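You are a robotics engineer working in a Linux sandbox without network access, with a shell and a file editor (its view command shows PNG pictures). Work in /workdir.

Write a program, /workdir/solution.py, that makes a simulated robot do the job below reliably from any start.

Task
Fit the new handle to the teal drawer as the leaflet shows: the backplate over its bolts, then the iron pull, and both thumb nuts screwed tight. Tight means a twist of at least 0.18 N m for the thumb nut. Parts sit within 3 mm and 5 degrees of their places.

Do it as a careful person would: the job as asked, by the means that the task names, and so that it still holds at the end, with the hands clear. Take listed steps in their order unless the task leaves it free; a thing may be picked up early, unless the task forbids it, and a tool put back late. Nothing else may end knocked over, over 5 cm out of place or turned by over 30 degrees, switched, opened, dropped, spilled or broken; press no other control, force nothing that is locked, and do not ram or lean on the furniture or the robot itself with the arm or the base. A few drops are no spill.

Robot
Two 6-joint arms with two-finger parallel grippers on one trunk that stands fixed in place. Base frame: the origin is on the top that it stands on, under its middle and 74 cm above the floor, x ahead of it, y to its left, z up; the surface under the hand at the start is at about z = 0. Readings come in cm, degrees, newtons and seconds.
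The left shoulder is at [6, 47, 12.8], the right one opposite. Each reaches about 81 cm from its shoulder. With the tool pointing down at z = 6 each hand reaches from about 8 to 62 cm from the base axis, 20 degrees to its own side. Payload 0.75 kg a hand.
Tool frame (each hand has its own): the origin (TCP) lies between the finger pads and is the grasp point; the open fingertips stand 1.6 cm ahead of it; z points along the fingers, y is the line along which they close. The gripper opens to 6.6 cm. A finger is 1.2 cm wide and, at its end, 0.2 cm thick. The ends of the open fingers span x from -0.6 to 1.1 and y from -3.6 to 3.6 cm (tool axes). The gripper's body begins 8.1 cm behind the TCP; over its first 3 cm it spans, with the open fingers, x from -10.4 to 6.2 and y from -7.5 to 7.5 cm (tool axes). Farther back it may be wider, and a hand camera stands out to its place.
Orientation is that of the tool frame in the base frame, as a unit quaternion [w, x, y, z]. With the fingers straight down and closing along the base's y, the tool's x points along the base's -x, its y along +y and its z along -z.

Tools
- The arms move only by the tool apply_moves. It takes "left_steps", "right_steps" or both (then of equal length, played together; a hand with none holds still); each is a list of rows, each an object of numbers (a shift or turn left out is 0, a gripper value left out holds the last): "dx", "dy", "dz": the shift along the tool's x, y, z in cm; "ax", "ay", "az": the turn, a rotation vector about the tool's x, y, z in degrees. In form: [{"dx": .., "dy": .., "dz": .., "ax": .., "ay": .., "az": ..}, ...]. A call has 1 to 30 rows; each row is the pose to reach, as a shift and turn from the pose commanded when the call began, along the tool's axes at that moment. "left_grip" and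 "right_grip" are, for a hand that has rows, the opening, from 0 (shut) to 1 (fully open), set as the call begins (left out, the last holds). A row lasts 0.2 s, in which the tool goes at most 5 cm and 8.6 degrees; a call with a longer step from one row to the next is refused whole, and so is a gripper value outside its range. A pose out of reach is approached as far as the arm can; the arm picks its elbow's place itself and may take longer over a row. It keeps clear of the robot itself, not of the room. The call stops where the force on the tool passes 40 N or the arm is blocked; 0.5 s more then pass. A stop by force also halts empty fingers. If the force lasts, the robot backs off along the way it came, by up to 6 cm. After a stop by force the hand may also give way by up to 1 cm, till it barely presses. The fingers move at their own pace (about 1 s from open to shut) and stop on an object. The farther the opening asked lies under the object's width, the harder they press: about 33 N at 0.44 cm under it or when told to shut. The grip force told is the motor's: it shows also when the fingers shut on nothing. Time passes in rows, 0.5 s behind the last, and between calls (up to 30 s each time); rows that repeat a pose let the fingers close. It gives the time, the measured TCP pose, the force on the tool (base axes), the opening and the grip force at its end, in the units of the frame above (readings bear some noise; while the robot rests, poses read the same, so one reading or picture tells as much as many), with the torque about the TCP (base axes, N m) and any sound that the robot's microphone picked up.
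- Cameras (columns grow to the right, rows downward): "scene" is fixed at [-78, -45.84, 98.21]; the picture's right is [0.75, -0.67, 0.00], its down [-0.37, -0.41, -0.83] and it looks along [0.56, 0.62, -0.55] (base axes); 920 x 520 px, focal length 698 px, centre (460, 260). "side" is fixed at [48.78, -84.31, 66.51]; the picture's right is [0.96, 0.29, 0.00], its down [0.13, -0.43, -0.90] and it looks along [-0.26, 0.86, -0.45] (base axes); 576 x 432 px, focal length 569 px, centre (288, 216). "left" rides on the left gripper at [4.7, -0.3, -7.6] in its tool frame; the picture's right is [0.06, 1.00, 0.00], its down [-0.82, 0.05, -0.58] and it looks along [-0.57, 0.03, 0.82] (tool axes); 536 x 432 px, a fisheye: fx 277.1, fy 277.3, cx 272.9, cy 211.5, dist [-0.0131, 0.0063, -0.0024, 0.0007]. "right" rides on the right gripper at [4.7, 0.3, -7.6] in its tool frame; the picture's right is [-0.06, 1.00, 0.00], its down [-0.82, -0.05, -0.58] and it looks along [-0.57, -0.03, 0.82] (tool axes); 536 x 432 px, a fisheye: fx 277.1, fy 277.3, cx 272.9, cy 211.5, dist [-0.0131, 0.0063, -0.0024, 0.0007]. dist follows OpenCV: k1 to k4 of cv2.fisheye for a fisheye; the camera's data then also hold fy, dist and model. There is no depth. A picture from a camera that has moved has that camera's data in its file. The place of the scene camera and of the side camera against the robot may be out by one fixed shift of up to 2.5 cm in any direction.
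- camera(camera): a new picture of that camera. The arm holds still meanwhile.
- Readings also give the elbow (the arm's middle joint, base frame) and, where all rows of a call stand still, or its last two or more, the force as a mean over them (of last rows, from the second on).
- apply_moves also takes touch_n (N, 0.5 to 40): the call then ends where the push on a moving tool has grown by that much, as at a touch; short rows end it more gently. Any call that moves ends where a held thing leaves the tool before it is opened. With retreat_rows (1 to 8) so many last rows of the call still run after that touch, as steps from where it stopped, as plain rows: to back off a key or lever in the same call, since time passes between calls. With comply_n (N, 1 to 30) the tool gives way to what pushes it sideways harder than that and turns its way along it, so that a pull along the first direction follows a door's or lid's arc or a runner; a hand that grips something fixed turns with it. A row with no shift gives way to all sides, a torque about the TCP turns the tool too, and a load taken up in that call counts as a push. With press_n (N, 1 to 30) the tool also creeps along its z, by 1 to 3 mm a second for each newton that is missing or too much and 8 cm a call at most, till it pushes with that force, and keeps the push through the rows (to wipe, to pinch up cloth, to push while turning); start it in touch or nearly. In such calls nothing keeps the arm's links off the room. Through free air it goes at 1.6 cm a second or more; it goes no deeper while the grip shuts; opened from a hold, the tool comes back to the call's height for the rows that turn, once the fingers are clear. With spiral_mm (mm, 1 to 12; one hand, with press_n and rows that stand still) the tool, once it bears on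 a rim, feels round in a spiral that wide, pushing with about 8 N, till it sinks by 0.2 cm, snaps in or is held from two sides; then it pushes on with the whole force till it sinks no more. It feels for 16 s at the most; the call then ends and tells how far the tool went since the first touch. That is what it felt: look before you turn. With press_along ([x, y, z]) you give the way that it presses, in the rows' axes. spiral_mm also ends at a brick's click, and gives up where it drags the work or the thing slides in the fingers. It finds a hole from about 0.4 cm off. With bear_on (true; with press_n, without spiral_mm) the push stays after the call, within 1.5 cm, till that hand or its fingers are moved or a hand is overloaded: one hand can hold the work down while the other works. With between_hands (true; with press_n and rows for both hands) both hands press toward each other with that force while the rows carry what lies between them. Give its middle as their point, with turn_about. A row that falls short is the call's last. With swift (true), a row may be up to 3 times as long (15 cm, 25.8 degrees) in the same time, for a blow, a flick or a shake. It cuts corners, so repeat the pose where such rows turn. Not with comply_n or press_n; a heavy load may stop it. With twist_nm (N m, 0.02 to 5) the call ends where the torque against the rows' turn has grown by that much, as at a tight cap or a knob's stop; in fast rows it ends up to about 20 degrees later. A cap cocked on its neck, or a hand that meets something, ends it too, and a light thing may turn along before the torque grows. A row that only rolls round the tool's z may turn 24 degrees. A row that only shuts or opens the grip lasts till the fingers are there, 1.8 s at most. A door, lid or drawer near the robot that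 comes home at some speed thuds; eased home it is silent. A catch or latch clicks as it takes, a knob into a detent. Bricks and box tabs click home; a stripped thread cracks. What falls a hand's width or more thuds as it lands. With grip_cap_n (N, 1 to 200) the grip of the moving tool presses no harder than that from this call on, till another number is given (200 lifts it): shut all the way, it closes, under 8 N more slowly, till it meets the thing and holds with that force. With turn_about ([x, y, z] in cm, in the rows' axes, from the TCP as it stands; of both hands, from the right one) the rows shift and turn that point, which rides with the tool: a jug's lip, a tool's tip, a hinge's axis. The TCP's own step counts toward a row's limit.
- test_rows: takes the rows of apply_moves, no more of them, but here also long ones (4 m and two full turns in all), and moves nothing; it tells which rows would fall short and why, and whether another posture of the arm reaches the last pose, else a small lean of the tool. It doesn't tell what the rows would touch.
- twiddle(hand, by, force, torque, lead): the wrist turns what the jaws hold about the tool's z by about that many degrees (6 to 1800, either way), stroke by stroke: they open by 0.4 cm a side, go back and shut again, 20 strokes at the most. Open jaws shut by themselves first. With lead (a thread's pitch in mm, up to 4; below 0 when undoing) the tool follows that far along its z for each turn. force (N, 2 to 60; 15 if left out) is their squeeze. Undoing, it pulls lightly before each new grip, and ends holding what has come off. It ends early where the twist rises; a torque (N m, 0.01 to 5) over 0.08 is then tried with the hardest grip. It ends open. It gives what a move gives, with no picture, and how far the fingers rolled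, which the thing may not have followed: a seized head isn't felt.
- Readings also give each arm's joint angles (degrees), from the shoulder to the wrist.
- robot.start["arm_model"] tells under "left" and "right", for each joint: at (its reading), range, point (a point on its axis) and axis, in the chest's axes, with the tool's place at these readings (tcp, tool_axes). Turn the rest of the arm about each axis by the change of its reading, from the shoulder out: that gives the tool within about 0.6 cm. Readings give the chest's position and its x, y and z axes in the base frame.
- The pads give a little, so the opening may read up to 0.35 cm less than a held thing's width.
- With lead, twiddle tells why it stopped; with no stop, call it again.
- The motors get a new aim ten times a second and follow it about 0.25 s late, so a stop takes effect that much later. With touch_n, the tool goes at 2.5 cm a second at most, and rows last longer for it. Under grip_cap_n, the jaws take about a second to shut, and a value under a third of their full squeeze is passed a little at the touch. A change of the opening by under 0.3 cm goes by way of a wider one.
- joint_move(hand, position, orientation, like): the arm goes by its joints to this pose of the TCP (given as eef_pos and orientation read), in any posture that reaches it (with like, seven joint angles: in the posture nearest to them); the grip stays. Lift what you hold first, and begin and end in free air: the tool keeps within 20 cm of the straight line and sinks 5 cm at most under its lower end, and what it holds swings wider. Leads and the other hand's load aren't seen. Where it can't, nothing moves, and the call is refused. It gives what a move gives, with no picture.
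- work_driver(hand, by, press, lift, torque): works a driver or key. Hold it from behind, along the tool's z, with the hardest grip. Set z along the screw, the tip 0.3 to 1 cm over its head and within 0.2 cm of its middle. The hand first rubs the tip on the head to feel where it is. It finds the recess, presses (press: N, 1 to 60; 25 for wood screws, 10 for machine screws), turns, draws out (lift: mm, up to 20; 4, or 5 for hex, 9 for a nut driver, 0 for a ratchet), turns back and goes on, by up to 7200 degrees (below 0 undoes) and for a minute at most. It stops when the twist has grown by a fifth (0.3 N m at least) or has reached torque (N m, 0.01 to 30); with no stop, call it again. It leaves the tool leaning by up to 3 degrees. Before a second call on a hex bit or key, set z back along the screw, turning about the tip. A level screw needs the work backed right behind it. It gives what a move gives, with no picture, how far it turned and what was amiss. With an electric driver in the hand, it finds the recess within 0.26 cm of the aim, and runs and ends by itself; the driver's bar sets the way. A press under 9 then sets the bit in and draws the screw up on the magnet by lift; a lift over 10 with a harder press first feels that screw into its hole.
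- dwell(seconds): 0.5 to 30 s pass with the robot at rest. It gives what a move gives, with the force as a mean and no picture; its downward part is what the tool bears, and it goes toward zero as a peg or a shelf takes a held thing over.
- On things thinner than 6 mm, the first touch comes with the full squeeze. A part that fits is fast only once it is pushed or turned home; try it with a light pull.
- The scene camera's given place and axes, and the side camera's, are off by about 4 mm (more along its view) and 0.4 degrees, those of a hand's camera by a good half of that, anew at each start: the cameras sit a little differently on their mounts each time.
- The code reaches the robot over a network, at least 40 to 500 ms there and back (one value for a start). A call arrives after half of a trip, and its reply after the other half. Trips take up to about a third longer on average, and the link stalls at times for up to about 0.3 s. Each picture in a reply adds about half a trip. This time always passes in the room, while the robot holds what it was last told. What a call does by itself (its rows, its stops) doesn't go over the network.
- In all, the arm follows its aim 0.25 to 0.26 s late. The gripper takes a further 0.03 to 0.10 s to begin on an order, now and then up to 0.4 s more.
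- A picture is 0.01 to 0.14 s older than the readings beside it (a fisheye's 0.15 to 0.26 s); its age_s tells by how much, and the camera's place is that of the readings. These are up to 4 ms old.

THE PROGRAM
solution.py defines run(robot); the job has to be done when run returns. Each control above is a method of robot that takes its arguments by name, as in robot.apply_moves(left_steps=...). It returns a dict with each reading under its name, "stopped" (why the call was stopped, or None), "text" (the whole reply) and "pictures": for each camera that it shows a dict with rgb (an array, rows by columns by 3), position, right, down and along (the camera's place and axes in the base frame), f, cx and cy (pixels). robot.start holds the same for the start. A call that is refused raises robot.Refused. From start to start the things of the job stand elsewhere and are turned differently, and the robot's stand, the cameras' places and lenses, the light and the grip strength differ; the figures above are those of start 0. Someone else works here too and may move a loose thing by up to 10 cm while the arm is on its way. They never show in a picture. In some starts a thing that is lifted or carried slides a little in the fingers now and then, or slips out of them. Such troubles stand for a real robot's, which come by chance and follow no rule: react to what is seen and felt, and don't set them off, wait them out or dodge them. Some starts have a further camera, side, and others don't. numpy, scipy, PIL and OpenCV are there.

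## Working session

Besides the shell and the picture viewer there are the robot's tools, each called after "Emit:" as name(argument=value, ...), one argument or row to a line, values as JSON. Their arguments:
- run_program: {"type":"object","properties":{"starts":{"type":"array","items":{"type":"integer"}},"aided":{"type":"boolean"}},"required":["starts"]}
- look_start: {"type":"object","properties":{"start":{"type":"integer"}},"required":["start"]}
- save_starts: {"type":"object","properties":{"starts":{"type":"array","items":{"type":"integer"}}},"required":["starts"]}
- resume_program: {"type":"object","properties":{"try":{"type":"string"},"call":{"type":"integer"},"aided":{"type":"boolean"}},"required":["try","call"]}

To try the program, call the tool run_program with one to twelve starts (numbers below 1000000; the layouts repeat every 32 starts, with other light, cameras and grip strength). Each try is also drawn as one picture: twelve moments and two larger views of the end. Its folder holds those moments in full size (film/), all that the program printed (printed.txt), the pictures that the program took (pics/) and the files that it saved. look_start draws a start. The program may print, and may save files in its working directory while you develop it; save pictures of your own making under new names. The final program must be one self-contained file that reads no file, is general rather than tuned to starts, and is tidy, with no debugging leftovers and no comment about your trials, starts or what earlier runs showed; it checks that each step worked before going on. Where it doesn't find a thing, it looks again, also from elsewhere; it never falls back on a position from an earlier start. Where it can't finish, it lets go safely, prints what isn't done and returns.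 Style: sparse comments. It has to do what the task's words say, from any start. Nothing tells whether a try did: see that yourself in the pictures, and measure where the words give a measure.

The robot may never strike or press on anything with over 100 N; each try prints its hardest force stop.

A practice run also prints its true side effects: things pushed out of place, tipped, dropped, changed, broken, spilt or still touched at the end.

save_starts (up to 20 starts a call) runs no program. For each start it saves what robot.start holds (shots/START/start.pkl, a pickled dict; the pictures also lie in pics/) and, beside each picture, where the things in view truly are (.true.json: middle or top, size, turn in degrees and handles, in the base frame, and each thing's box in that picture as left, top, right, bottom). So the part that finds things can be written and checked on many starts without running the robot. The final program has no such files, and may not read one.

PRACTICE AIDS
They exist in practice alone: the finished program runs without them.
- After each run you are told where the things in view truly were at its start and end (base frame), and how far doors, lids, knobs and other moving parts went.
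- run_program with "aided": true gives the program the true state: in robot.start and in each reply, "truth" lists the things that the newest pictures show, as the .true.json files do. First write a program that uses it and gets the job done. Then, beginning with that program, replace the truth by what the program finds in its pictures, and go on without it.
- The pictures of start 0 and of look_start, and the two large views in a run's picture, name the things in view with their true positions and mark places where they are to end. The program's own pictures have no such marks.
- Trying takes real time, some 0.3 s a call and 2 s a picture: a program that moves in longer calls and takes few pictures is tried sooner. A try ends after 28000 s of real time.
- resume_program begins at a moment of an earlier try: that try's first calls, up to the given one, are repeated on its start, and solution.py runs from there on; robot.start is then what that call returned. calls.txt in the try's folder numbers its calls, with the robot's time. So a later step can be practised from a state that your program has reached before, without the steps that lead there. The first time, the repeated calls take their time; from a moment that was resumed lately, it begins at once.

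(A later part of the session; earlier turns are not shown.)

```bash
cd /workdir && wc -l src/*.py && cat dev.sh final.sh build.sh && cat src/e_job.py
```

```text
  411 src/a_vision.py
  262 src/b_kin.py
  398 src/c_room.py
  204 src/d_eyes.py
  488 src/e_job.py
   22 src/x1.py
   33 src/x2.py
   24 src/x3.py
   11 src/y_resume.py
   43 src/z_dev.py
 1896 total
#!/bin/bash
cd /workdir; ./build.sh src/a_vision.py src/b_kin.py src/c_room.py src/d_eyes.py src/e_job.py src/z_dev.py
#!/bin/bash
cd /workdir; cat src/a_vision.py src/b_kin.py src/c_room.py src/d_eyes.py src/e_job.py | grep -v '#DEV' | grep -v '#LOG' > solution.py; python3 -c "import ast;ast.parse(open('solution.py').read())"; wc -l solution.py
#!/bin/bash
cd /workdir; cat "$@" | grep -v '#DEV' > solution.py; python3 -c "import ast;ast.parse(open('solution.py').read())"
from d_eyes import *  #DEV


# --------------------------------------------------------------------- job

LOOKOUTS = ((36, 18), (17, 24), (40, 36), (20, 4), (8, 22), (26, 46))
TIGHT = 0.18
FRICTION = 0.03


class Unfinished(Exception):
    pass


class Job:
    def __init__(self, robot):
        self.robot, self.belief = robot, Belief()
        self.arms = [Arm(robot, side, self.belief.x[slot]) for side, slot in Belief.SLOTS.items()]
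        self.parts = [Part(BACKPLATE), Part(HANDLE), Part(THUMB_NUT), Part(THUMB_NUT)]
        self.room = Room(self.belief, self.arms, self.parts)
        self.eyes = Eyes(self.room)
        self.false_leads, self.viewed_from = [], []

    def persist(self, step, tries, *arguments):
        for _ in range(tries):
            try:
                return step(*arguments)
            except (Trouble, self.robot.Refused) as trouble:
                reason = str(trouble)
                print("Trying again:", reason)
                note('^^^', reason[:60], [t[:3] for n in ('backplate', 'iron pull', 'thumb') for t in true(n) if not (arguments and isinstance(arguments[0], Part)) or n[-4:] in arguments[0].kind.name])  #LOG
            if sum(arm.knocks for arm in self.arms) > 3:
                raise Unfinished("the hands keep meeting something")
        raise Unfinished(reason)

    # moving

    def travel(self, arm, T, width=None):
        for other in self.arms:
            if other is not arm:
                self.park(other)
        self.arm, width = arm, None if arm.load else width
        way = [arm.q] + self.room.route(arm, T)
        if width is not None and width > arm.width + 0.3 and len(way) > 2:
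            arm.follow(way[1:-1], 3)
            way = way[-2:]
        arm.follow(way[1:], 3, rest=3, width=width)
        arm.trim_lag(way[-2])

    def park(self, arm):
        if arm.sign * arm.tool[1, 3] < 41 or arm.tool[2, 3] < 28:
            arm.follow(self.room.route(arm, grasp_pose((27, 45 * arm.sign, 33), 0)), 3, rest=2)

    def let_go(self):
        arm, part = self.arm, self.arm.load
        part.pose, arm.load = arm.tool @ arm.hold, None
        arm.grip(part.kind.openings[1])
        arm.slide(arm.tool @ up(-4))

    # finding

    def lookouts(self, first, heading=0):
        for some in (LOOKOUTS[:2], LOOKOUTS[2:]):
            for arm in [first] if first.load else sorted(self.arms, key=lambda arm: arm is not first):
                for x, y in some:
                    poses = np.array([grasp_pose((x, y * arm.sign, z), 0, pitch, roll * arm.sign) @ turn(z=heading * arm.sign)
                                      for z in (33, 28) for pitch, roll in ((0, 0), (8, -12), (12, -25))])
                    cost = self.room.cost(arm, poses, OPEN, backs=(0,)) + 0.5 * np.arange(len(poses))
                    if cost.min() < np.inf:
                        yield arm, poses[cost.argmin()]

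    def find_drawer(self, views=()):
        score, W = max(map(self.eyes.spot_drawer, views), key=lambda found: found[0], default=(0, None))
        note('drawer hint', score, W is not None and untwist(W))  #LOG
        for arm, T in self.lookouts(self.arm):
            if score > 0.5:
                break
            self.travel(arm, T, OPEN)
            score, W = self.eyes.spot_drawer(self.eyes.look(arm))
        if score <= 0.5:
            raise Trouble("the drawer is not in view")
        self.belief.place_drawer(W)
        self.study_drawer(self.arm)

    def study_drawer(self, arm):
        """Two views of the drawer give its place and how far the arm's readings are off."""
        for distances in ((26, 32, 40), (18, 23, 29, 36)):
            top = apply(self.belief.drawer, lattice((-16, -5.6, 0), (16, 5.6, 0), 3))
            self.travel(*self.room.viewpoint([arm], top, distances, self.viewed_from), OPEN)
            self.viewed_from.append(arm.camera[:3, 3])
            self.eyes.follow_drawer(arm, self.eyes.look(arm))
        note('calibrated', arm.side, arm.error, untwist(self.belief.drawer))  #LOG

    def view_from(self, arm, T):
        if not arm.calibrated:
            self.study_drawer(arm)
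        self.travel(arm, T, OPEN)
        return self.eyes.look(arm)

    def take_in(self, views, parts, least=0.58, near=None):
        """Give each of the parts that has no known place the likeliest one in the pictures."""
        for kind in {part.kind: None for part in parts if part.pose is None}:
            found = [(quality - 0.2 * sum(norm(W[:2, 3] - p) < 2 for k, p in self.false_leads if k is kind), W)
                     for view in views for quality, W in self.eyes.search(view, kind)]
            for quality, W in sorted(found, key=lambda f: (0 if near is None else 0.02 * norm(f[1][:3, 3] - near)) - f[0]):
                alike = [part for part in self.parts if part.kind is kind]
                missing = [part for part in parts if part.kind is kind and part.pose is None]
                known = any(p.pose is not None and norm((p.pose - W)[:2, 3]) < 2.2 for p in alike)
                if quality > least and missing and not known:
                    self.set_place(missing[0], W)
                    missing[0].unsure |= quality < 0.68 or missing[0].toppled

    def set_place(self, part, W):
        part.pose = W
        if part.kind is BACKPLATE and abs(W[2, 3] - 1.4) < 0.5:
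            self.room.rest = W

    def survey(self):
        views = [self.view_from(arm, T) for arm, T in itertools.islice(self.lookouts(self.arms[0]), 2)]
        for view in views:
            self.eyes.find_leaflet(view)
        self.take_in(views, self.parts)

    def find(self, part):
        """Look for a part, first about the place where it was last known and then all over the table."""
        views = []
        for radius, distances in ((7, (24, 30, 38)), (13, (34, 42)), (13, (34, 42))) if part.last is not None else ():
            around = part.last * [1, 1, 0] + lathe([(radius, 0), (radius / 2, 0), (1, 0)], n=10)
            around[:, 2] = [self.room.floor(p) for p in around]
            arms = [arm for arm in self.arms if arm.calibrated]
            views.append(self.view_from(*self.room.viewpoint(arms, around, distances, [v.T[:3, 3] for v in views])))
            self.take_in(views[-1:], [part], near=part.last)
            if part.pose is not None:
                return
        others = [part] + [other for other in self.parts if other is not part]
        for heading in (0, 60):
            for arm, T in self.lookouts(self.arms[part.kind is THUMB_NUT], heading):
                views.append(self.view_from(arm, T))
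                if self.room.leaflet is None:
                    self.eyes.find_leaflet(views[-1])
                self.take_in(views[-1:], others)
                if part.pose is not None:
                    return
            self.take_in(views, [part], 0.48, part.last)
            if part.pose is not None:
                return
            views.clear()
        raise Unfinished(f"the {part.kind.name} is not to be seen")

    def look_again(self, part):
        """Measure the part from where the hand is; follow it if it has moved."""
        view, before = self.eyes.look(self.arm), part.pose
        if before[2, 3] > TOP - 2:
            self.belief.loosen_drawer()
            self.eyes.follow_drawer(self.arm, view)
        quality, W = self.eyes.measure(view, part.kind, before)
        if part.kind is THUMB_NUT and (part.unsure or quality < 0.55):
            quality, W = self.eyes.lie_of_nut(view, W)
        note(' part', part.kind.name, quality, untwist(inv(before) @ W)); show('part', view, [(part.kind.shape, inv(view.T) @ W)])  #LOG
        if quality < 0.62:
            part.pose, part.last = None, before[:3, 3]
            self.take_in([view], [part], max(quality, 0.55), part.last)
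        if part.pose is before or (part.pose is None and quality > 0.55):
            self.set_place(part, W)
        if part.pose is None:
            self.false_leads.append((part.kind, before[:2, 3]))
            raise Trouble(f"the {part.kind.name} is not where it was")
        part.unsure = part.pose is not W and (part.unsure or tilt_of(before) > 20)

    def inspect(self, part):
        arm, T = self.room.viewpoint(self.arms, apply(part.pose, part.kind.points), (14, 18, 23, 30, 38))
        if not arm.calibrated:
            self.study_drawer(arm)
        self.travel(arm, T, OPEN)
        self.look_again(part)

    # handling

    def approach(self, part, arm, grasp, width):
        note('plan', part.kind.name, arm.side, untwist(part.pose), untwist(grasp @ turn(y=180)), width)  #LOG
        if not arm.calibrated:
            self.study_drawer(arm)
        planned = part.pose @ grasp
        bearable = self.room.cost(arm, planned, width, part) + 4
        self.travel(arm, planned @ up(-9), width)
        for back in (3.5, 0, None):
            self.look_again(part)
            T = part.pose @ grasp
            off = untwist(inv(planned) @ T)
            if norm(off[:3]) > (2.5 if back else 0.6) or norm(off[3:]) > 12 or self.room.cost(arm, T, width, part) > bearable:
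                raise Trouble(f"the {part.kind.name} has moved")
            planned = T
            if back is not None:
                arm.slide(T @ up(-back), 1.5 if back else 0.7)
            else:
                arm.settle(T, (0.15, 0.15, 0.12, 1, 2, 1) if part.kind is THUMB_NUT else (0.3, 0.15, 0.13, 1, 2, 1))

    def drag(self, part):
        cost, *plan = self.room.plan_drag(part)
        if cost == np.inf:
            part.unsure = True
            raise Trouble(f"no hand can get at the {part.kind.name} where it lies")
        arm, touch, shift = plan
        note('drag', cost, shift)  #LOG
        self.approach(part, arm, inv(part.pose) @ up(0.6) @ part.pose @ touch, 3)
        arm.grip(0)
        T = up(-0.6) @ part.pose @ touch
        part.pose, part.unsure = pose(shift) @ part.pose, True
        for T in (T, pose(shift) @ T, pose(shift) @ T @ up(-4)):
            arm.slide(T, 0.6)

    def pick(self, part, arm, grasp, width):
        self.approach(part, arm, grasp, width)
        hold = inv(arm.tool) @ part.pose
        hold[1, 3] -= (hold @ [0, 0, part.kind.grip_height, 1])[1]
        arm.load, arm.askew = part, part.toppled
        arm.hold = arm.taken = arm.settled = hold
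        arm.grip(0)
        note('grasped', arm.width, untwist(turn(y=180) @ hold))  #LOG
        T, shift = arm.tool, self.room.way_out(arm)
        note('way out', shift)  #LOG
        if shift[2] < 1.5:
            arm.slide(up(shift[2]) @ T)
        arm.slide(pose(shift) @ T)

    def watch(self):
        """Measure the drawer, and the held part, anew; gives the part's pose in the drawer's frame."""
        arm = self.arm
        view = self.eyes.look(arm)
        self.eyes.follow_load(arm, view)
        self.belief.loosen_drawer()
        self.eyes.follow_drawer(arm, view)
        return inv(self.eyes.front) @ arm.tool @ arm.hold

    def set_down(self, W, T):
        arm, part = self.arm, self.arm.load
        floor = self.room.floor(W[:3, 3])
        self.travel(arm, up(3 + max(floor - apply(T @ arm.hold, part.kind.points)[:, 2].min(), 0)) @ T)
        lowest = apply(T, hand_points(part.kind.openings[1])[1])[:, 2].min()
        arm.slide(up(max(floor - lowest, 0) + 0.05) @ T, 0.5)
        part.unsure = arm.askew
        self.let_go()
        part.pose = W

    def slip_on(self, W):
        """Bring the held part over the bolts that stand at W, see that they enter it, lower it and let go."""
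        arm, part = self.arm, self.arm.load
        nut = part.kind is THUMB_NUT
        self.travel(arm, up(TOP + BOLT + 2.2 - W[2, 3]) @ W @ inv(arm.hold))
        self.watch()
        seat = min((seat @ R for seat in self.seats(part) for R in part.kind.turns),
                   key=lambda seat: norm(untwist(inv(self.eyes.front @ seat) @ W) * [1, 1, 1, 0, 0, 0.3]))
        seat[2, 3] = 0

        def tool_at(z, aside=(0, 0)):
            return self.eyes.front @ pose((*aside, z)) @ seat @ inv(arm.hold)

        def offset():
            holes = apply(self.watch(), part.kind.holes) - apply(seat, part.kind.holes)
            note('  holes', holes.ravel(), arm.lag[1], [t[:3] for t in true({'pull': 'iron pull', 'thumb nut': 'thumb'}.get(part.kind.name, 'backplate')) if t[0][2] > 10])  #LOG
            return norm(holes[:, :2], axis=1).max(), holes[:, 2].max()

        def check_hold():
            if arm.askew or self.room.cost(arm, W @ inv(arm.hold), part.kind.openings[1], part, (0,)) == np.inf:
                raise Trouble(f"the {part.kind.name} has turned in the fingers")

        if norm((tool_at(BOLT + 2.2) - arm.tool)[:3, 3]) > 2.5:
            raise Trouble("the drawer or the held part has moved")
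        for ahead, across in ((0, 0), (0, 0), (0.14, 0), (-0.14, 0), (0, 0.14), (0, -0.14), (0.28, 0), (-0.28, 0)):
            aside = (inv(self.eyes.front) @ arm.tool)[:2, :2] @ (ahead, across)
            check_hold()
            arm.slide(tool_at(BOLT + 1, aside), 0.7)
            offset()
            check_hold()
            arm.settle(tool_at(BOLT + 0.6, aside), (0.06, 0.06, 0.25, 1, 0.6, 4 if nut else 0.25), arm.hold)
            entered = tool_at(BOLT - (0.5 if nut else 0.8), aside)
            arm.slide(entered, 0.35)
            arm.settle(entered, (0.15, 0.15, 0.25, 3, 1.5, 5), arm.hold, 3)
            miss, height = offset()
            if miss < 0.6 and height < BOLT - (0.15 if nut else 0.35):
                break
            arm.slide(up(0.9) @ arm.tool, 0.7)
        else:
            arm.askew = True
            raise Trouble(f"the {part.kind.name} does not go over its bolts")
        if not nut:
            T = tool_at(part.kind.seat + 0.25)
            arm.slide(up(max(TOP + 0.2 - apply(T, hand_points(part.kind.openings[1])[1])[:, 2].min(), 0)) @ T, 0.4)
        self.let_go()
        part.pose = self.eyes.front @ up(1.55 if nut else part.kind.seat) @ seat
        if not nut:
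            self.look_again(part)

    def seats(self, part):
        if part.kind is not THUMB_NUT:
            return [up(part.kind.seat)]
        taken = [other.fitted[0, 3] for other in self.parts if other.kind is THUMB_NUT and other.fitted is not None]
        return [pose((x, 0, 1.55)) for x in (SPAN, -SPAN) if x not in taken]

    def seat_of(self, part):
        """The seat that the part has been seen on, if any."""
        if part.pose is None or self.arm.load:
            return None
        X = inv(self.eyes.front) @ part.pose
        for seat in self.seats(part):
            off = min((apply(X @ R, part.kind.holes) - apply(seat, part.kind.holes) for R in part.kind.turns), key=norm)
            if norm(off) < 3: note('  seat?', off.ravel(), tilt_of(X))  #LOG
            if (abs(off) < ((1, 1, 2) if part.kind is THUMB_NUT else (0.25, 0.2, 0.28))).all() and tilt_of(X) < 4:
                return seat
        return None

    def bring(self, part):
        """Carry the part to its seat, by way of a new grasp if need be."""
        for _ in range(5):
            if not self.arm.load and part.pose is None:
                self.find(part)
            for _ in range(2):
                if not self.arm.load and part.unsure:
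                    self.inspect(part)
            part.unsure = False
            if self.seat_of(part) is not None:
                return self.seat_of(part)
            goals = [self.belief.drawer @ seat for seat in self.seats(part)]
            if not self.arm.load:
                cost, *plan = self.room.plan_grasp(part, goals)
                if cost == np.inf:
                    self.drag(part)
                    continue
                self.pick(part, *plan)
            W = None if self.arm.askew else self.room.best_site(self.arm, inv(self.arm.hold), goals)
            note('site', W is not None and untwist(W))  #LOG
            if W is None:
                self.set_down(*self.room.plan_set_down(self.arm, goals))
            else:
                self.slip_on(W)
        raise Trouble(f"the {part.kind.name} is not in its place yet")

    # screwing

    def screwing_pose(self, arm, seat, height, lean):
        """Tool over a bolt with its fingertips at this height and the wrist in the middle of its roll."""
        nut = apply(self.eyes.front, (*seat[:2, 3], 2))
        away = nut - arm.links.shoulder
        T = grasp_pose(nut, np.degrees(np.arctan2(away[1], away[0])), lean) @ up(2 - height - TIP)
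        return T @ turn(z=-arm.angles(T)[5])

    def plan_screwing(self, part, seat):
        """The arm for a bolt, the lean it needs to reach it, its range of roll there, and the roll for looking."""
        rolls, plans = np.arange(-130, 131, 10), []
        for arm, lean in itertools.product(self.arms, range(0, 11)):
            T = self.screwing_pose(arm, seat, 1.2, lean) @ np.array([turn(z=roll) for roll in rolls])
            cost = self.room.cost(arm, T, 3.5, part, (0,), headroom=0.5)
            runs, _ = ndi.label(cost < cost.min() + 7)
            free = runs == 1 + np.argmax(np.bincount(runs, minlength=2)[1:])
            if free.sum() > 4:
                plans.append((cost.min() + 0.3 * (~free).sum() + lean - (arm is self.arm), arm, lean, rolls[free]))
        if not plans:
            raise Unfinished("no hand can stand over the bolt")
        _, arm, lean, (low, *_, high) = min(plans, key=lambda plan: plan[0])
        along = yaw_of(inv(self.screwing_pose(arm, seat, 0, lean)) @ self.eyes.front)
        facing = min(wrap(along + np.array([60, -60, 120, -120])), key=abs)
        return arm, lean, low, high, np.clip(facing, low, high - 40)

    def nut_height(self, part, seat):
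        view = self.eyes.look(self.arm)
        self.belief.loosen_drawer()
        self.eyes.follow_drawer(self.arm, view)
        height = self.eyes.height_on_bolt(view, seat)
        if height is None:
            part.pose, part.last, part.unsure = None, part.pose[:3, 3], True
            raise Trouble("the thumb nut is not on its bolt")
        part.pose = self.eyes.front @ pose((*seat[:2, 3], height))
        return height

    def run_along(self, T, begin, end, by):
        """Spin the nut with a light grip, in strokes from one roll of the wrist to another; true while it runs free."""
        arm = self.arm
        arm.settle(T, (0.07, 0.07, 0.12, 0.8, 0.8, 5), up(1.2))
        aim, trim, free = arm.posture(T, 4), np.zeros(6), True
        for _ in range(int(np.ceil(by / abs(end - begin)))):
            stance = aim + SAG + trim
            arm.roll(stance, begin)
            trim = np.clip(trim + 0.5 * (aim - arm.q), -0.6 * PLAY, 0.6 * PLAY)
            arm.pinch(THUMB_NUT, 16)
            free = arm.roll(stance, end, pace=12, twist_nm=0.08)
            centred = abs(arm.width - THUMB_NUT.width) < 0.2
            note('  stroke', round(arm.q[5] - begin), free, arm.torque, arm.width, (inv(self.eyes.front) @ arm.tool @ up(TIP))[:3, 3], trim[:3], [t[:3] for t in true('thumb') if norm(t[0][:2] - arm.tool[:2, 3]) < 4])  #LOG
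            arm.grip(3.6)
            if not centred:
                raise Trouble("the thumb nut has rolled off the pads")
            if not free:
                break
        arm.roll(stance, aim[5])
        return free

    def wrench(self, T, way):
        """A short stroke with the hardest grip and the nut in the middle of the pads; gives the twist reached."""
        arm, twists = self.arm, []
        arm.settle(T @ pose((-0.22, 0, 0)), (0.08, 0.08, 0.1, 0.8, 0.8, 3), up(1.2))
        stance = arm.q + arm.lag
        arm.pinch(THUMB_NUT)
        while len(twists) < 4 and max(twists, default=0) < 0.3:
            arm.roll(stance, stance[5] + way * (6 + 4 * len(twists)), rest=2)
            twists.append(way * arm.torque - FRICTION)
        note('  wrench', np.array(twists), arm.lag[5], arm.width, (inv(self.eyes.front) @ arm.tool @ up(TIP))[:3, 3], [t[:3] for t in true('thumb') if norm(t[0][:2] - arm.tool[:2, 3]) < 4])  #LOG
        arm.grip(3.6)
        arm.roll(stance, stance[5])
        return max(twists)

    def tighten(self, part, seat, tool_at):
        """Wrench till the twist is well beyond tight or will not grow; gives it, or None if the nut still runs."""
        twists = []
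        while len(twists) < 12 and sum(np.clip(np.array(twists) - TIGHT, 0, 0.09)) < 0.2:
            if len(twists) % 3 == 0:
                height = self.nut_height(part, seat)
            twists.append(self.wrench(tool_at(max(height + 0.3, 1.25)) @ turn(z=12 * (len(twists) % 3)), 1))
            if twists[-1] < 0.07:
                return None
        return max(twists)

    def screw(self, part, seat):
        arm, lean, low, high, facing = self.plan_screwing(part, seat)
        if not arm.calibrated:
            self.study_drawer(arm)

        def tool_at(height):
            return self.screwing_pose(arm, seat, height, lean) @ turn(z=facing)

        note('screw', arm.side, lean, low, high, facing)  #LOG
        self.travel(arm, self.screwing_pose(arm, seat, 4.6, lean + 4) @ turn(z=facing), 3.7)
        self.nut_height(part, seat)
        arm.slide(tool_at(1.8), 0.6)
        try:
            for _ in range(8):
                if self.run_along(tool_at(max(self.nut_height(part, seat) + 0.1, 1.4)), low, high, 1300):
                    continue
                twist = self.tighten(part, seat, tool_at)
                if twist and self.nut_height(part, seat) < part.kind.seat + 0.3:
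                    return twist
                if twist:
                    for _ in range(4):
                        self.wrench(tool_at(1.6), -1)
                    self.run_along(tool_at(1.6), high, low, 720)
            raise Trouble("the thumb nut does not run down its bolt")
        finally:
            arm.grip(3.7)
            arm.slide(up(3.5) @ arm.tool)

    def fit(self, part):
        if self.eyes.lost:
            self.find_drawer()
        seat = self.bring(part)
        if part.kind is THUMB_NUT:
            twist = self.screw(part, seat)
            print(f"Twist on the thumb nut: {twist:.2f} N m{'' if twist >= TIGHT else ', which is not tight'}.")
            seat = pose((*seat[:2, 3], part.kind.seat))
        part.fitted = seat

    def leave(self):
        arm = self.arm
        if arm.load:
            self.set_down(arm.load.pose, arm.load.pose @ inv(arm.eased_hold(1)))
        if arm.width < 3:
            arm.grip(3.7)
        for arm in self.arms:
            self.park(arm)

    def work(self):
        for arm in self.arms:
            self.eyes.fit_fingers(arm, arm.lens)
        try:
            self.persist(self.find_drawer, 3, map(View, self.robot.start["pictures"].values()))
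            self.persist(self.survey, 3)
            for part in self.parts:
                self.persist(self.fit, 16, part)
                print(f"The {part.kind.name} is fitted.")
        except Unfinished as reason:
            print(f"Stopped: {reason}.")
            print("Not fitted:", ", ".join(part.kind.name for part in self.parts if part.fitted is None))
        try:
            self.persist(self.leave, 3)
        except Unfinished as reason:
            print(f"The hands are not clear: {reason}.")


def run(robot):
    Job(robot).work()
```

```bash
cd /workdir && cat src/d_eyes.py
```

```text
from c_room import *  #DEV
note = show = keep = lambda *a: None  #DEV


# -------------------------------------------------------------- perception

class Eyes:
    """Finds things in pictures. `front` is the drawer's pose as the last picture showed it."""

    def __init__(self, room):
        self.room, self.belief = room, room.belief
        self.front, self.lost = None, True
        self.leaflet_votes, self.chip_votes = 0, np.zeros(2)

    def fit_fingers(self, arm, view):
        if arm.finger_fits < 3 and arm.width > OPEN - 0.15:
            C, H, S = self.belief.expect(arm, drawer=False)
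            image = np.dstack([-view.g, 2 * view.b - 2.6 * view.r, 0.5 * view.g])
            fit = Fit(view, fingers(OPEN), image, C, S, (16, 10, 5, 2, 2), arm.lens.clear)
            if fit.share > 0.85:
                self.belief.absorb(H, S, fit)
                arm.finger_fits += 1

    def look(self, arm):
        view = arm.look()
        self.fit_fingers(arm, view)
        keep(self, arm, view)  #LOG
        return view

    @staticmethod
    def spot_drawer(view):
        return match(view, teal(view), FRONT, up(TOP), (28, 5), 30, range(0, 180, 4), 0.02, 0.6, 1.5)[0]

    def fit_drawer(self, arm, view, clear, search):
        C, H, S = self.belief.expect(arm, drawer=True)
        paint = cv2.GaussianBlur(np.where(view.g > 250, 0.06, teal(view)), (0, 0), 2)
        near = likeliest(view, FRONT, paint, C, S, clear, 1.3) if search else C
        riders, strays = [], []
        for part in self.room.parts[::-1]:
            if part.fitted is not None:
                if part.kind is not THUMB_NUT:
                    riders.append((part.kind.shape.moved(part.fitted), part.kind.on_drawer(view), clear))
                clear = clear * (1 - view.cover(part.kind.shape, near @ part.fitted, 3))
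            elif part.pose is not None and part is not arm.load and part.pose[2, 3] > TOP - 2:
                clear = clear * (1 - view.cover(part.kind.shape, near @ inv(self.belief.drawer) @ part.pose, 4))

        def marks(C):
            found = chips(view, C, clear * (1 - view.cover(BOLTS, C, 3)))
            both_ways = np.array([CHIPS, -CHIPS])
            apart = norm(found[None, :, None] - both_ways[:, None], axis=3)
            self.chip_votes += (apart.min(2) < 0.25).sum(1)
            way = self.chip_votes.argmax()
            known = apart[way].min(1) < 0.5
            strays.append((~known).sum())
            return both_ways[way, apart[way].argmin(1)[known]], view.pixels(apply(C, found[known]))

        fit = Fit(view, FRONT, view.g - view.r, C, S, (14, 8, 5, 3, 2), clear, marks, 2, begin=near, riders=riders)
        note(' drawer', fit.share, fit.good, fit.marks, strays[-1], search, fit.shift)  #LOG
        show('drawer', view, getattr(view, 'items', []) + [(FRONT, fit.C), (BOLTS, fit.C)] + [(r[0], fit.C) for r in riders])  #LOG
        return H, S, fit, fit.share > 0.7 and fit.good > 40 and strays[-1] <= 1 + fit.marks

    def follow_drawer(self, arm, view):
        """Update the drawer's pose and the arm's errors from a picture; search for the drawer if it has moved."""
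        belief, clear = self.belief, view.clear
        if arm.load:
            clear = clear * (1 - view.cover(arm.load.kind.shape, inv(arm.mount) @ arm.hold, 3))
        H, S, fit, sound = self.fit_drawer(arm, view, clear, not arm.calibrated)
        if not sound:
            kept = belief.P.copy()
            belief.loosen_drawer(8)
            wide = self.fit_drawer(arm, view, clear, True)
            if wide[2].share > 0.6 and wide[2].good + 5 * wide[2].marks > 1.1 * fit.good + 5 * fit.marks:
                H, S, fit, _ = wide
            else:
                belief.P = kept
        self.lost = fit.share < 0.5 or fit.good < 30
        if self.lost:
            raise Trouble("the drawer is not where it was")
        belief.absorb(H, S, fit)
        view.T, arm.calibrated = arm.camera, True
        self.front = view.T @ fit.C

    def open_table(self, view):
        """Mask of the pixels that show the table."""
        h, w = view.r.shape
        rays = view.rays(np.stack(np.meshgrid(np.arange(1.5, w, 4), np.arange(1.5, h, 4)), -1)) @ view.T[:3, :3].T
        eye = view.T[:3, 3]
        ground = eye + rays * eye[2] / np.maximum(-rays[..., 2:], 0.05)
        shown = ~np.any([box.hides(eye, ground) for box in self.room.in_sight()], 0) & (rays[..., 2] < -0.25)
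        return view.clear * cv2.resize(cv2.erode(shown.astype(np.float32), None), (w, h),
                                       interpolation=cv2.INTER_NEAREST)

    def find_leaflet(self, view):
        places = np.array([pose((x, y, 0), (0, 0, yaw)) for x in np.arange(40, 58, 0.75) for y in range(-22, 38)
                           for yaw in range(-10, 11, 2)]) @ turn(y=35)
        rim = np.array([(0, y, 0) for y in range(-20, 21, 2)] + [(0, s * 21, z) for s in (1, -1) for z in range(1, 20, 2)])
        inward = 0.7 * np.array([(0, 0, 1)] * 21 + [(0, -1, 0)] * 10 + [(0, 1, 0)] * 10)
        light = np.log(cv2.GaussianBlur(white(view), (0, 0), 1) + 10)
        clear = view.clear * (1 - view.cover(FRONT, inv(view.T) @ self.belief.drawer, 4))
        inner, outer = (view.pixels(apply_each(inv(view.T) @ places, P)) for P in (rim + inward, rim - inward))
        step = np.clip(sample(light, inner) - sample(light, outer), -0.1, 0.4) - 0.12
        self.leaflet_votes = self.leaflet_votes + (step * sample(clear, inner) * sample(clear, outer)).sum(1)
        if self.leaflet_votes.max() > 3:
            self.room.leaflet = places[self.leaflet_votes.argmax()]
        note(' leaflet', self.leaflet_votes.max(), untwist(places[self.leaflet_votes.argmax()] @ turn(y=-35) @ pose((9.6, 0, 0))))  #LOG

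    def measure(self, view, kind, W, table=None):
        """How well the part's outline shows near the pose W, from 0 to 1, and its pose."""
        on_table = self.room.floor(W[:3, 3]) == 0
        clear = view.clear if not on_table else self.open_table(view) if table is None else table
        C, image = inv(view.T) @ W, kind.image(view)
        far = norm(C[:3, 3])
        reaches = (int(np.clip(300 / far, 5, 20)), int(np.clip(150 / far, 4, 10)), 4, 2, 2)
        long = kind is not THUMB_NUT
        step = 3 if long else 2
        A = np.kron(np.eye(2), W[:3, :3].T)
        fit = Fit(view, kind.shape, image, C, A @ spread(1, 1, 0.1, 0.4, 0.4, 4 if long else 0.01 + 15 * norm(W[:2, 2])) @ A.T,
                  reaches, clear, step=step)
        if long:
            leaning = Fit(view, kind.shape, image, fit.C, spread(0.5, 0.5, 0.6, 4, 4, 2), (8, 4, 2, 2), clear, step=step)
            fit = leaning if leaning.good > 1.08 * fit.good + 3 else fit
        whole = len(kind.shape.outline(inv(fit.C)[:3, 3], step / view.f[0])[0])
        quality = fit.good / max(fit.seen, (0.4 if long else 0.7) * whole) - 0.3 * max(abs(fit.swell) - 1, 0)
        return quality, view.T @ fit.C

    def lie_of_nut(self, view, W):
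        """Like `measure`, over all the ways in which a nut that fell can lie."""
        table, corners = self.open_table(view), apply(W, np.vstack(NUT.pieces))
        spot = pose((*corners.mean(0)[:2], corners[:, 2].min()))
        quality, upright = self.measure(view, THUMB_NUT, spot, table)
        *sideways, upside_down = THUMB_NUT.topples
        if shows_hole(view, inv(view.T) @ upright):
            return self.measure(view, THUMB_NUT, upright @ upside_down, table)
        others = [self.measure(view, THUMB_NUT, upright @ turn(z=yaw) @ lie, table)
                  for lie in sideways for yaw in range(0, 360, 30)]
        note(' lie', quality, np.array([q for q, _ in others]).reshape(2, -1).max(1))  #LOG
        return max((quality + 0.14, upright), *others, key=lambda found: found[0])

    def height_on_bolt(self, view, seat):
        C = inv(view.T) @ self.front @ pose((*seat[:2, 3], 1.2))
        fit = Fit(view, NUT, THUMB_NUT.image(view), C, spread(0.12, 0.12, 0.6, 1, 1, 0.01), (16, 8, 4, 2, 2), step=2)
        note(' on bolt', fit.share, fit.swell, fit.shift + [0, 0, 1.2, 0, 0, 0]); show('nut', view, [(NUT, fit.C)])  #LOG
        return 1.2 + fit.shift[2] if fit.share > 0.5 and fit.good > 20 and norm(fit.shift[:2]) < 0.5 else None

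    def search(self, view, kind):
        """All that looks like a loose part of this kind, as (quality, pose)."""
        table, eye, D = self.open_table(view), view.T[:3, 3], self.belief.drawer
        ahead = view.T[:3, :3] @ [0, -0.42, 0.91]
        middle = eye + ahead * eye[2] / max(-ahead[2], 0.6)
        levels = [(z, kind.on_table, table, middle, min(14 + 0.7 * eye[2], 42))
                  for z in ((0, 1.4) if kind is BACKPLATE else (0,))]
        if eye[2] > TOP + 8:
            levels.append((TOP + min(kind.seat, 0.2), kind.on_drawer, view.clear, D[:3, 3], 16))
        found, long = [], kind is not THUMB_NUT
        lies = [np.eye(4)] + [R @ lie for lie in kind.topples for R in kind.turns if long]
        for (z, feature, clear, middle, radius), lie in itertools.product(levels, lies):
            for score, W in match(view, feature(view), kind.shape, up(z) @ lie, middle, radius,
                                  range(0, 180, 4) if long else (0,), 4 if long else 12, 0.3 if long else 0.2,
                                  count=2 if long else 5, clear=clear):
                if score > 0.45 and self.may_lie(kind, W):
                    quality, W = self.measure(view, kind, W, table)
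                    found.append(((score + quality) / 2 if long else 0.8 * score + 0.2 * quality, W))
                    note('  cand', kind.name, score, quality, untwist(W))  #LOG
        if not long:
            for seat in (pose((x, 0, 1.55)) for x in (SPAN, -SPAN)):
                if self.may_lie(kind, D @ seat) and self.height_on_bolt(view, seat) is not None:
                    found.append((1.0, D @ seat))
        show('search', view, [(kind.shape, inv(view.T) @ W) for q, W in found if q > .4])  #LOG
        return sorted(found, key=lambda f: -f[0])

    def may_lie(self, kind, W):
        x, y, z = p = W[:3, 3]
        taken = [(self.belief.drawer @ part.fitted)[:2, 3] for part in self.room.parts
                 if part.kind is kind and part.fitted is not None]
        return (-10 < x < 56 and -48 < y < 66 and abs(self.room.floor(p) - z) < 5
                and all(norm(p[:2] - other) > 2 for other in taken))

    def follow_load(self, arm, view):
        """Measure where the held part sits in the fingers; gives the pixels that it leaves clear."""
        kind, to_camera = arm.load.kind, inv(arm.mount)
        image = kind.image(view, held=True)
        give = (0.18, 0.08, 0.3, 2.5, 3.5, 1) if kind is THUMB_NUT else (0.4, 0.12, 0.25, 4, 4, 1.5)

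        def attempt(about, begin, slack):
            A = adjoint(inv(about)) * [slack, 1, slack, slack, slack, 1]
            return Fit(view, kind.shape, image, to_camera @ about, A @ spread(*give) @ A.T, (14, 8, 4, 2, 2),
                       step=2.5, begin=to_camera @ begin)

        fit = attempt(arm.settled, arm.hold, 1)
        if fit.share < (0.62 if kind is THUMB_NUT else 0.78) or abs(fit.swell) > 1.4:
            slides = [pose(p) for p in ((0, 0, 0), (1, 0, 0), (-1, 0, 0), (0, 0, 0.6))]
            slides += [turn(x=a) for a in (15, -15)] + [turn(y=s * a) for a in (10, 20, 30, 42) for s in (1, -1)]
            other = max((attempt(T @ arm.hold, T @ arm.hold, 2) for T in slides), key=lambda f: f.good * f.share ** 2)
            other = attempt(arm.mount @ other.C, arm.mount @ other.C, 2)
            if other.good > (1.3 if kind is THUMB_NUT else 1.07) * fit.good and other.share > max(fit.share, 0.6):
                fit, arm.settled = other, arm.mount @ other.C
        note(' held', fit.share, fit.swell, untwist(turn(y=180) @ arm.mount @ fit.C))  #LOG
        view.items = [(kind.shape, fit.C)]  #LOG
        arm.askew = (fit.share < 0.45 or tilt_of(inv(arm.taken) @ arm.mount @ fit.C) > 12
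                     or (kind is THUMB_NUT and shows_hole(view, fit.C)))
        if fit.share < 0.45:
            show('held', view, view.items)  #LOG
            raise Trouble(f"the {kind.name} cannot be made out in the fingers")
        arm.hold = arm.mount @ fit.C
```

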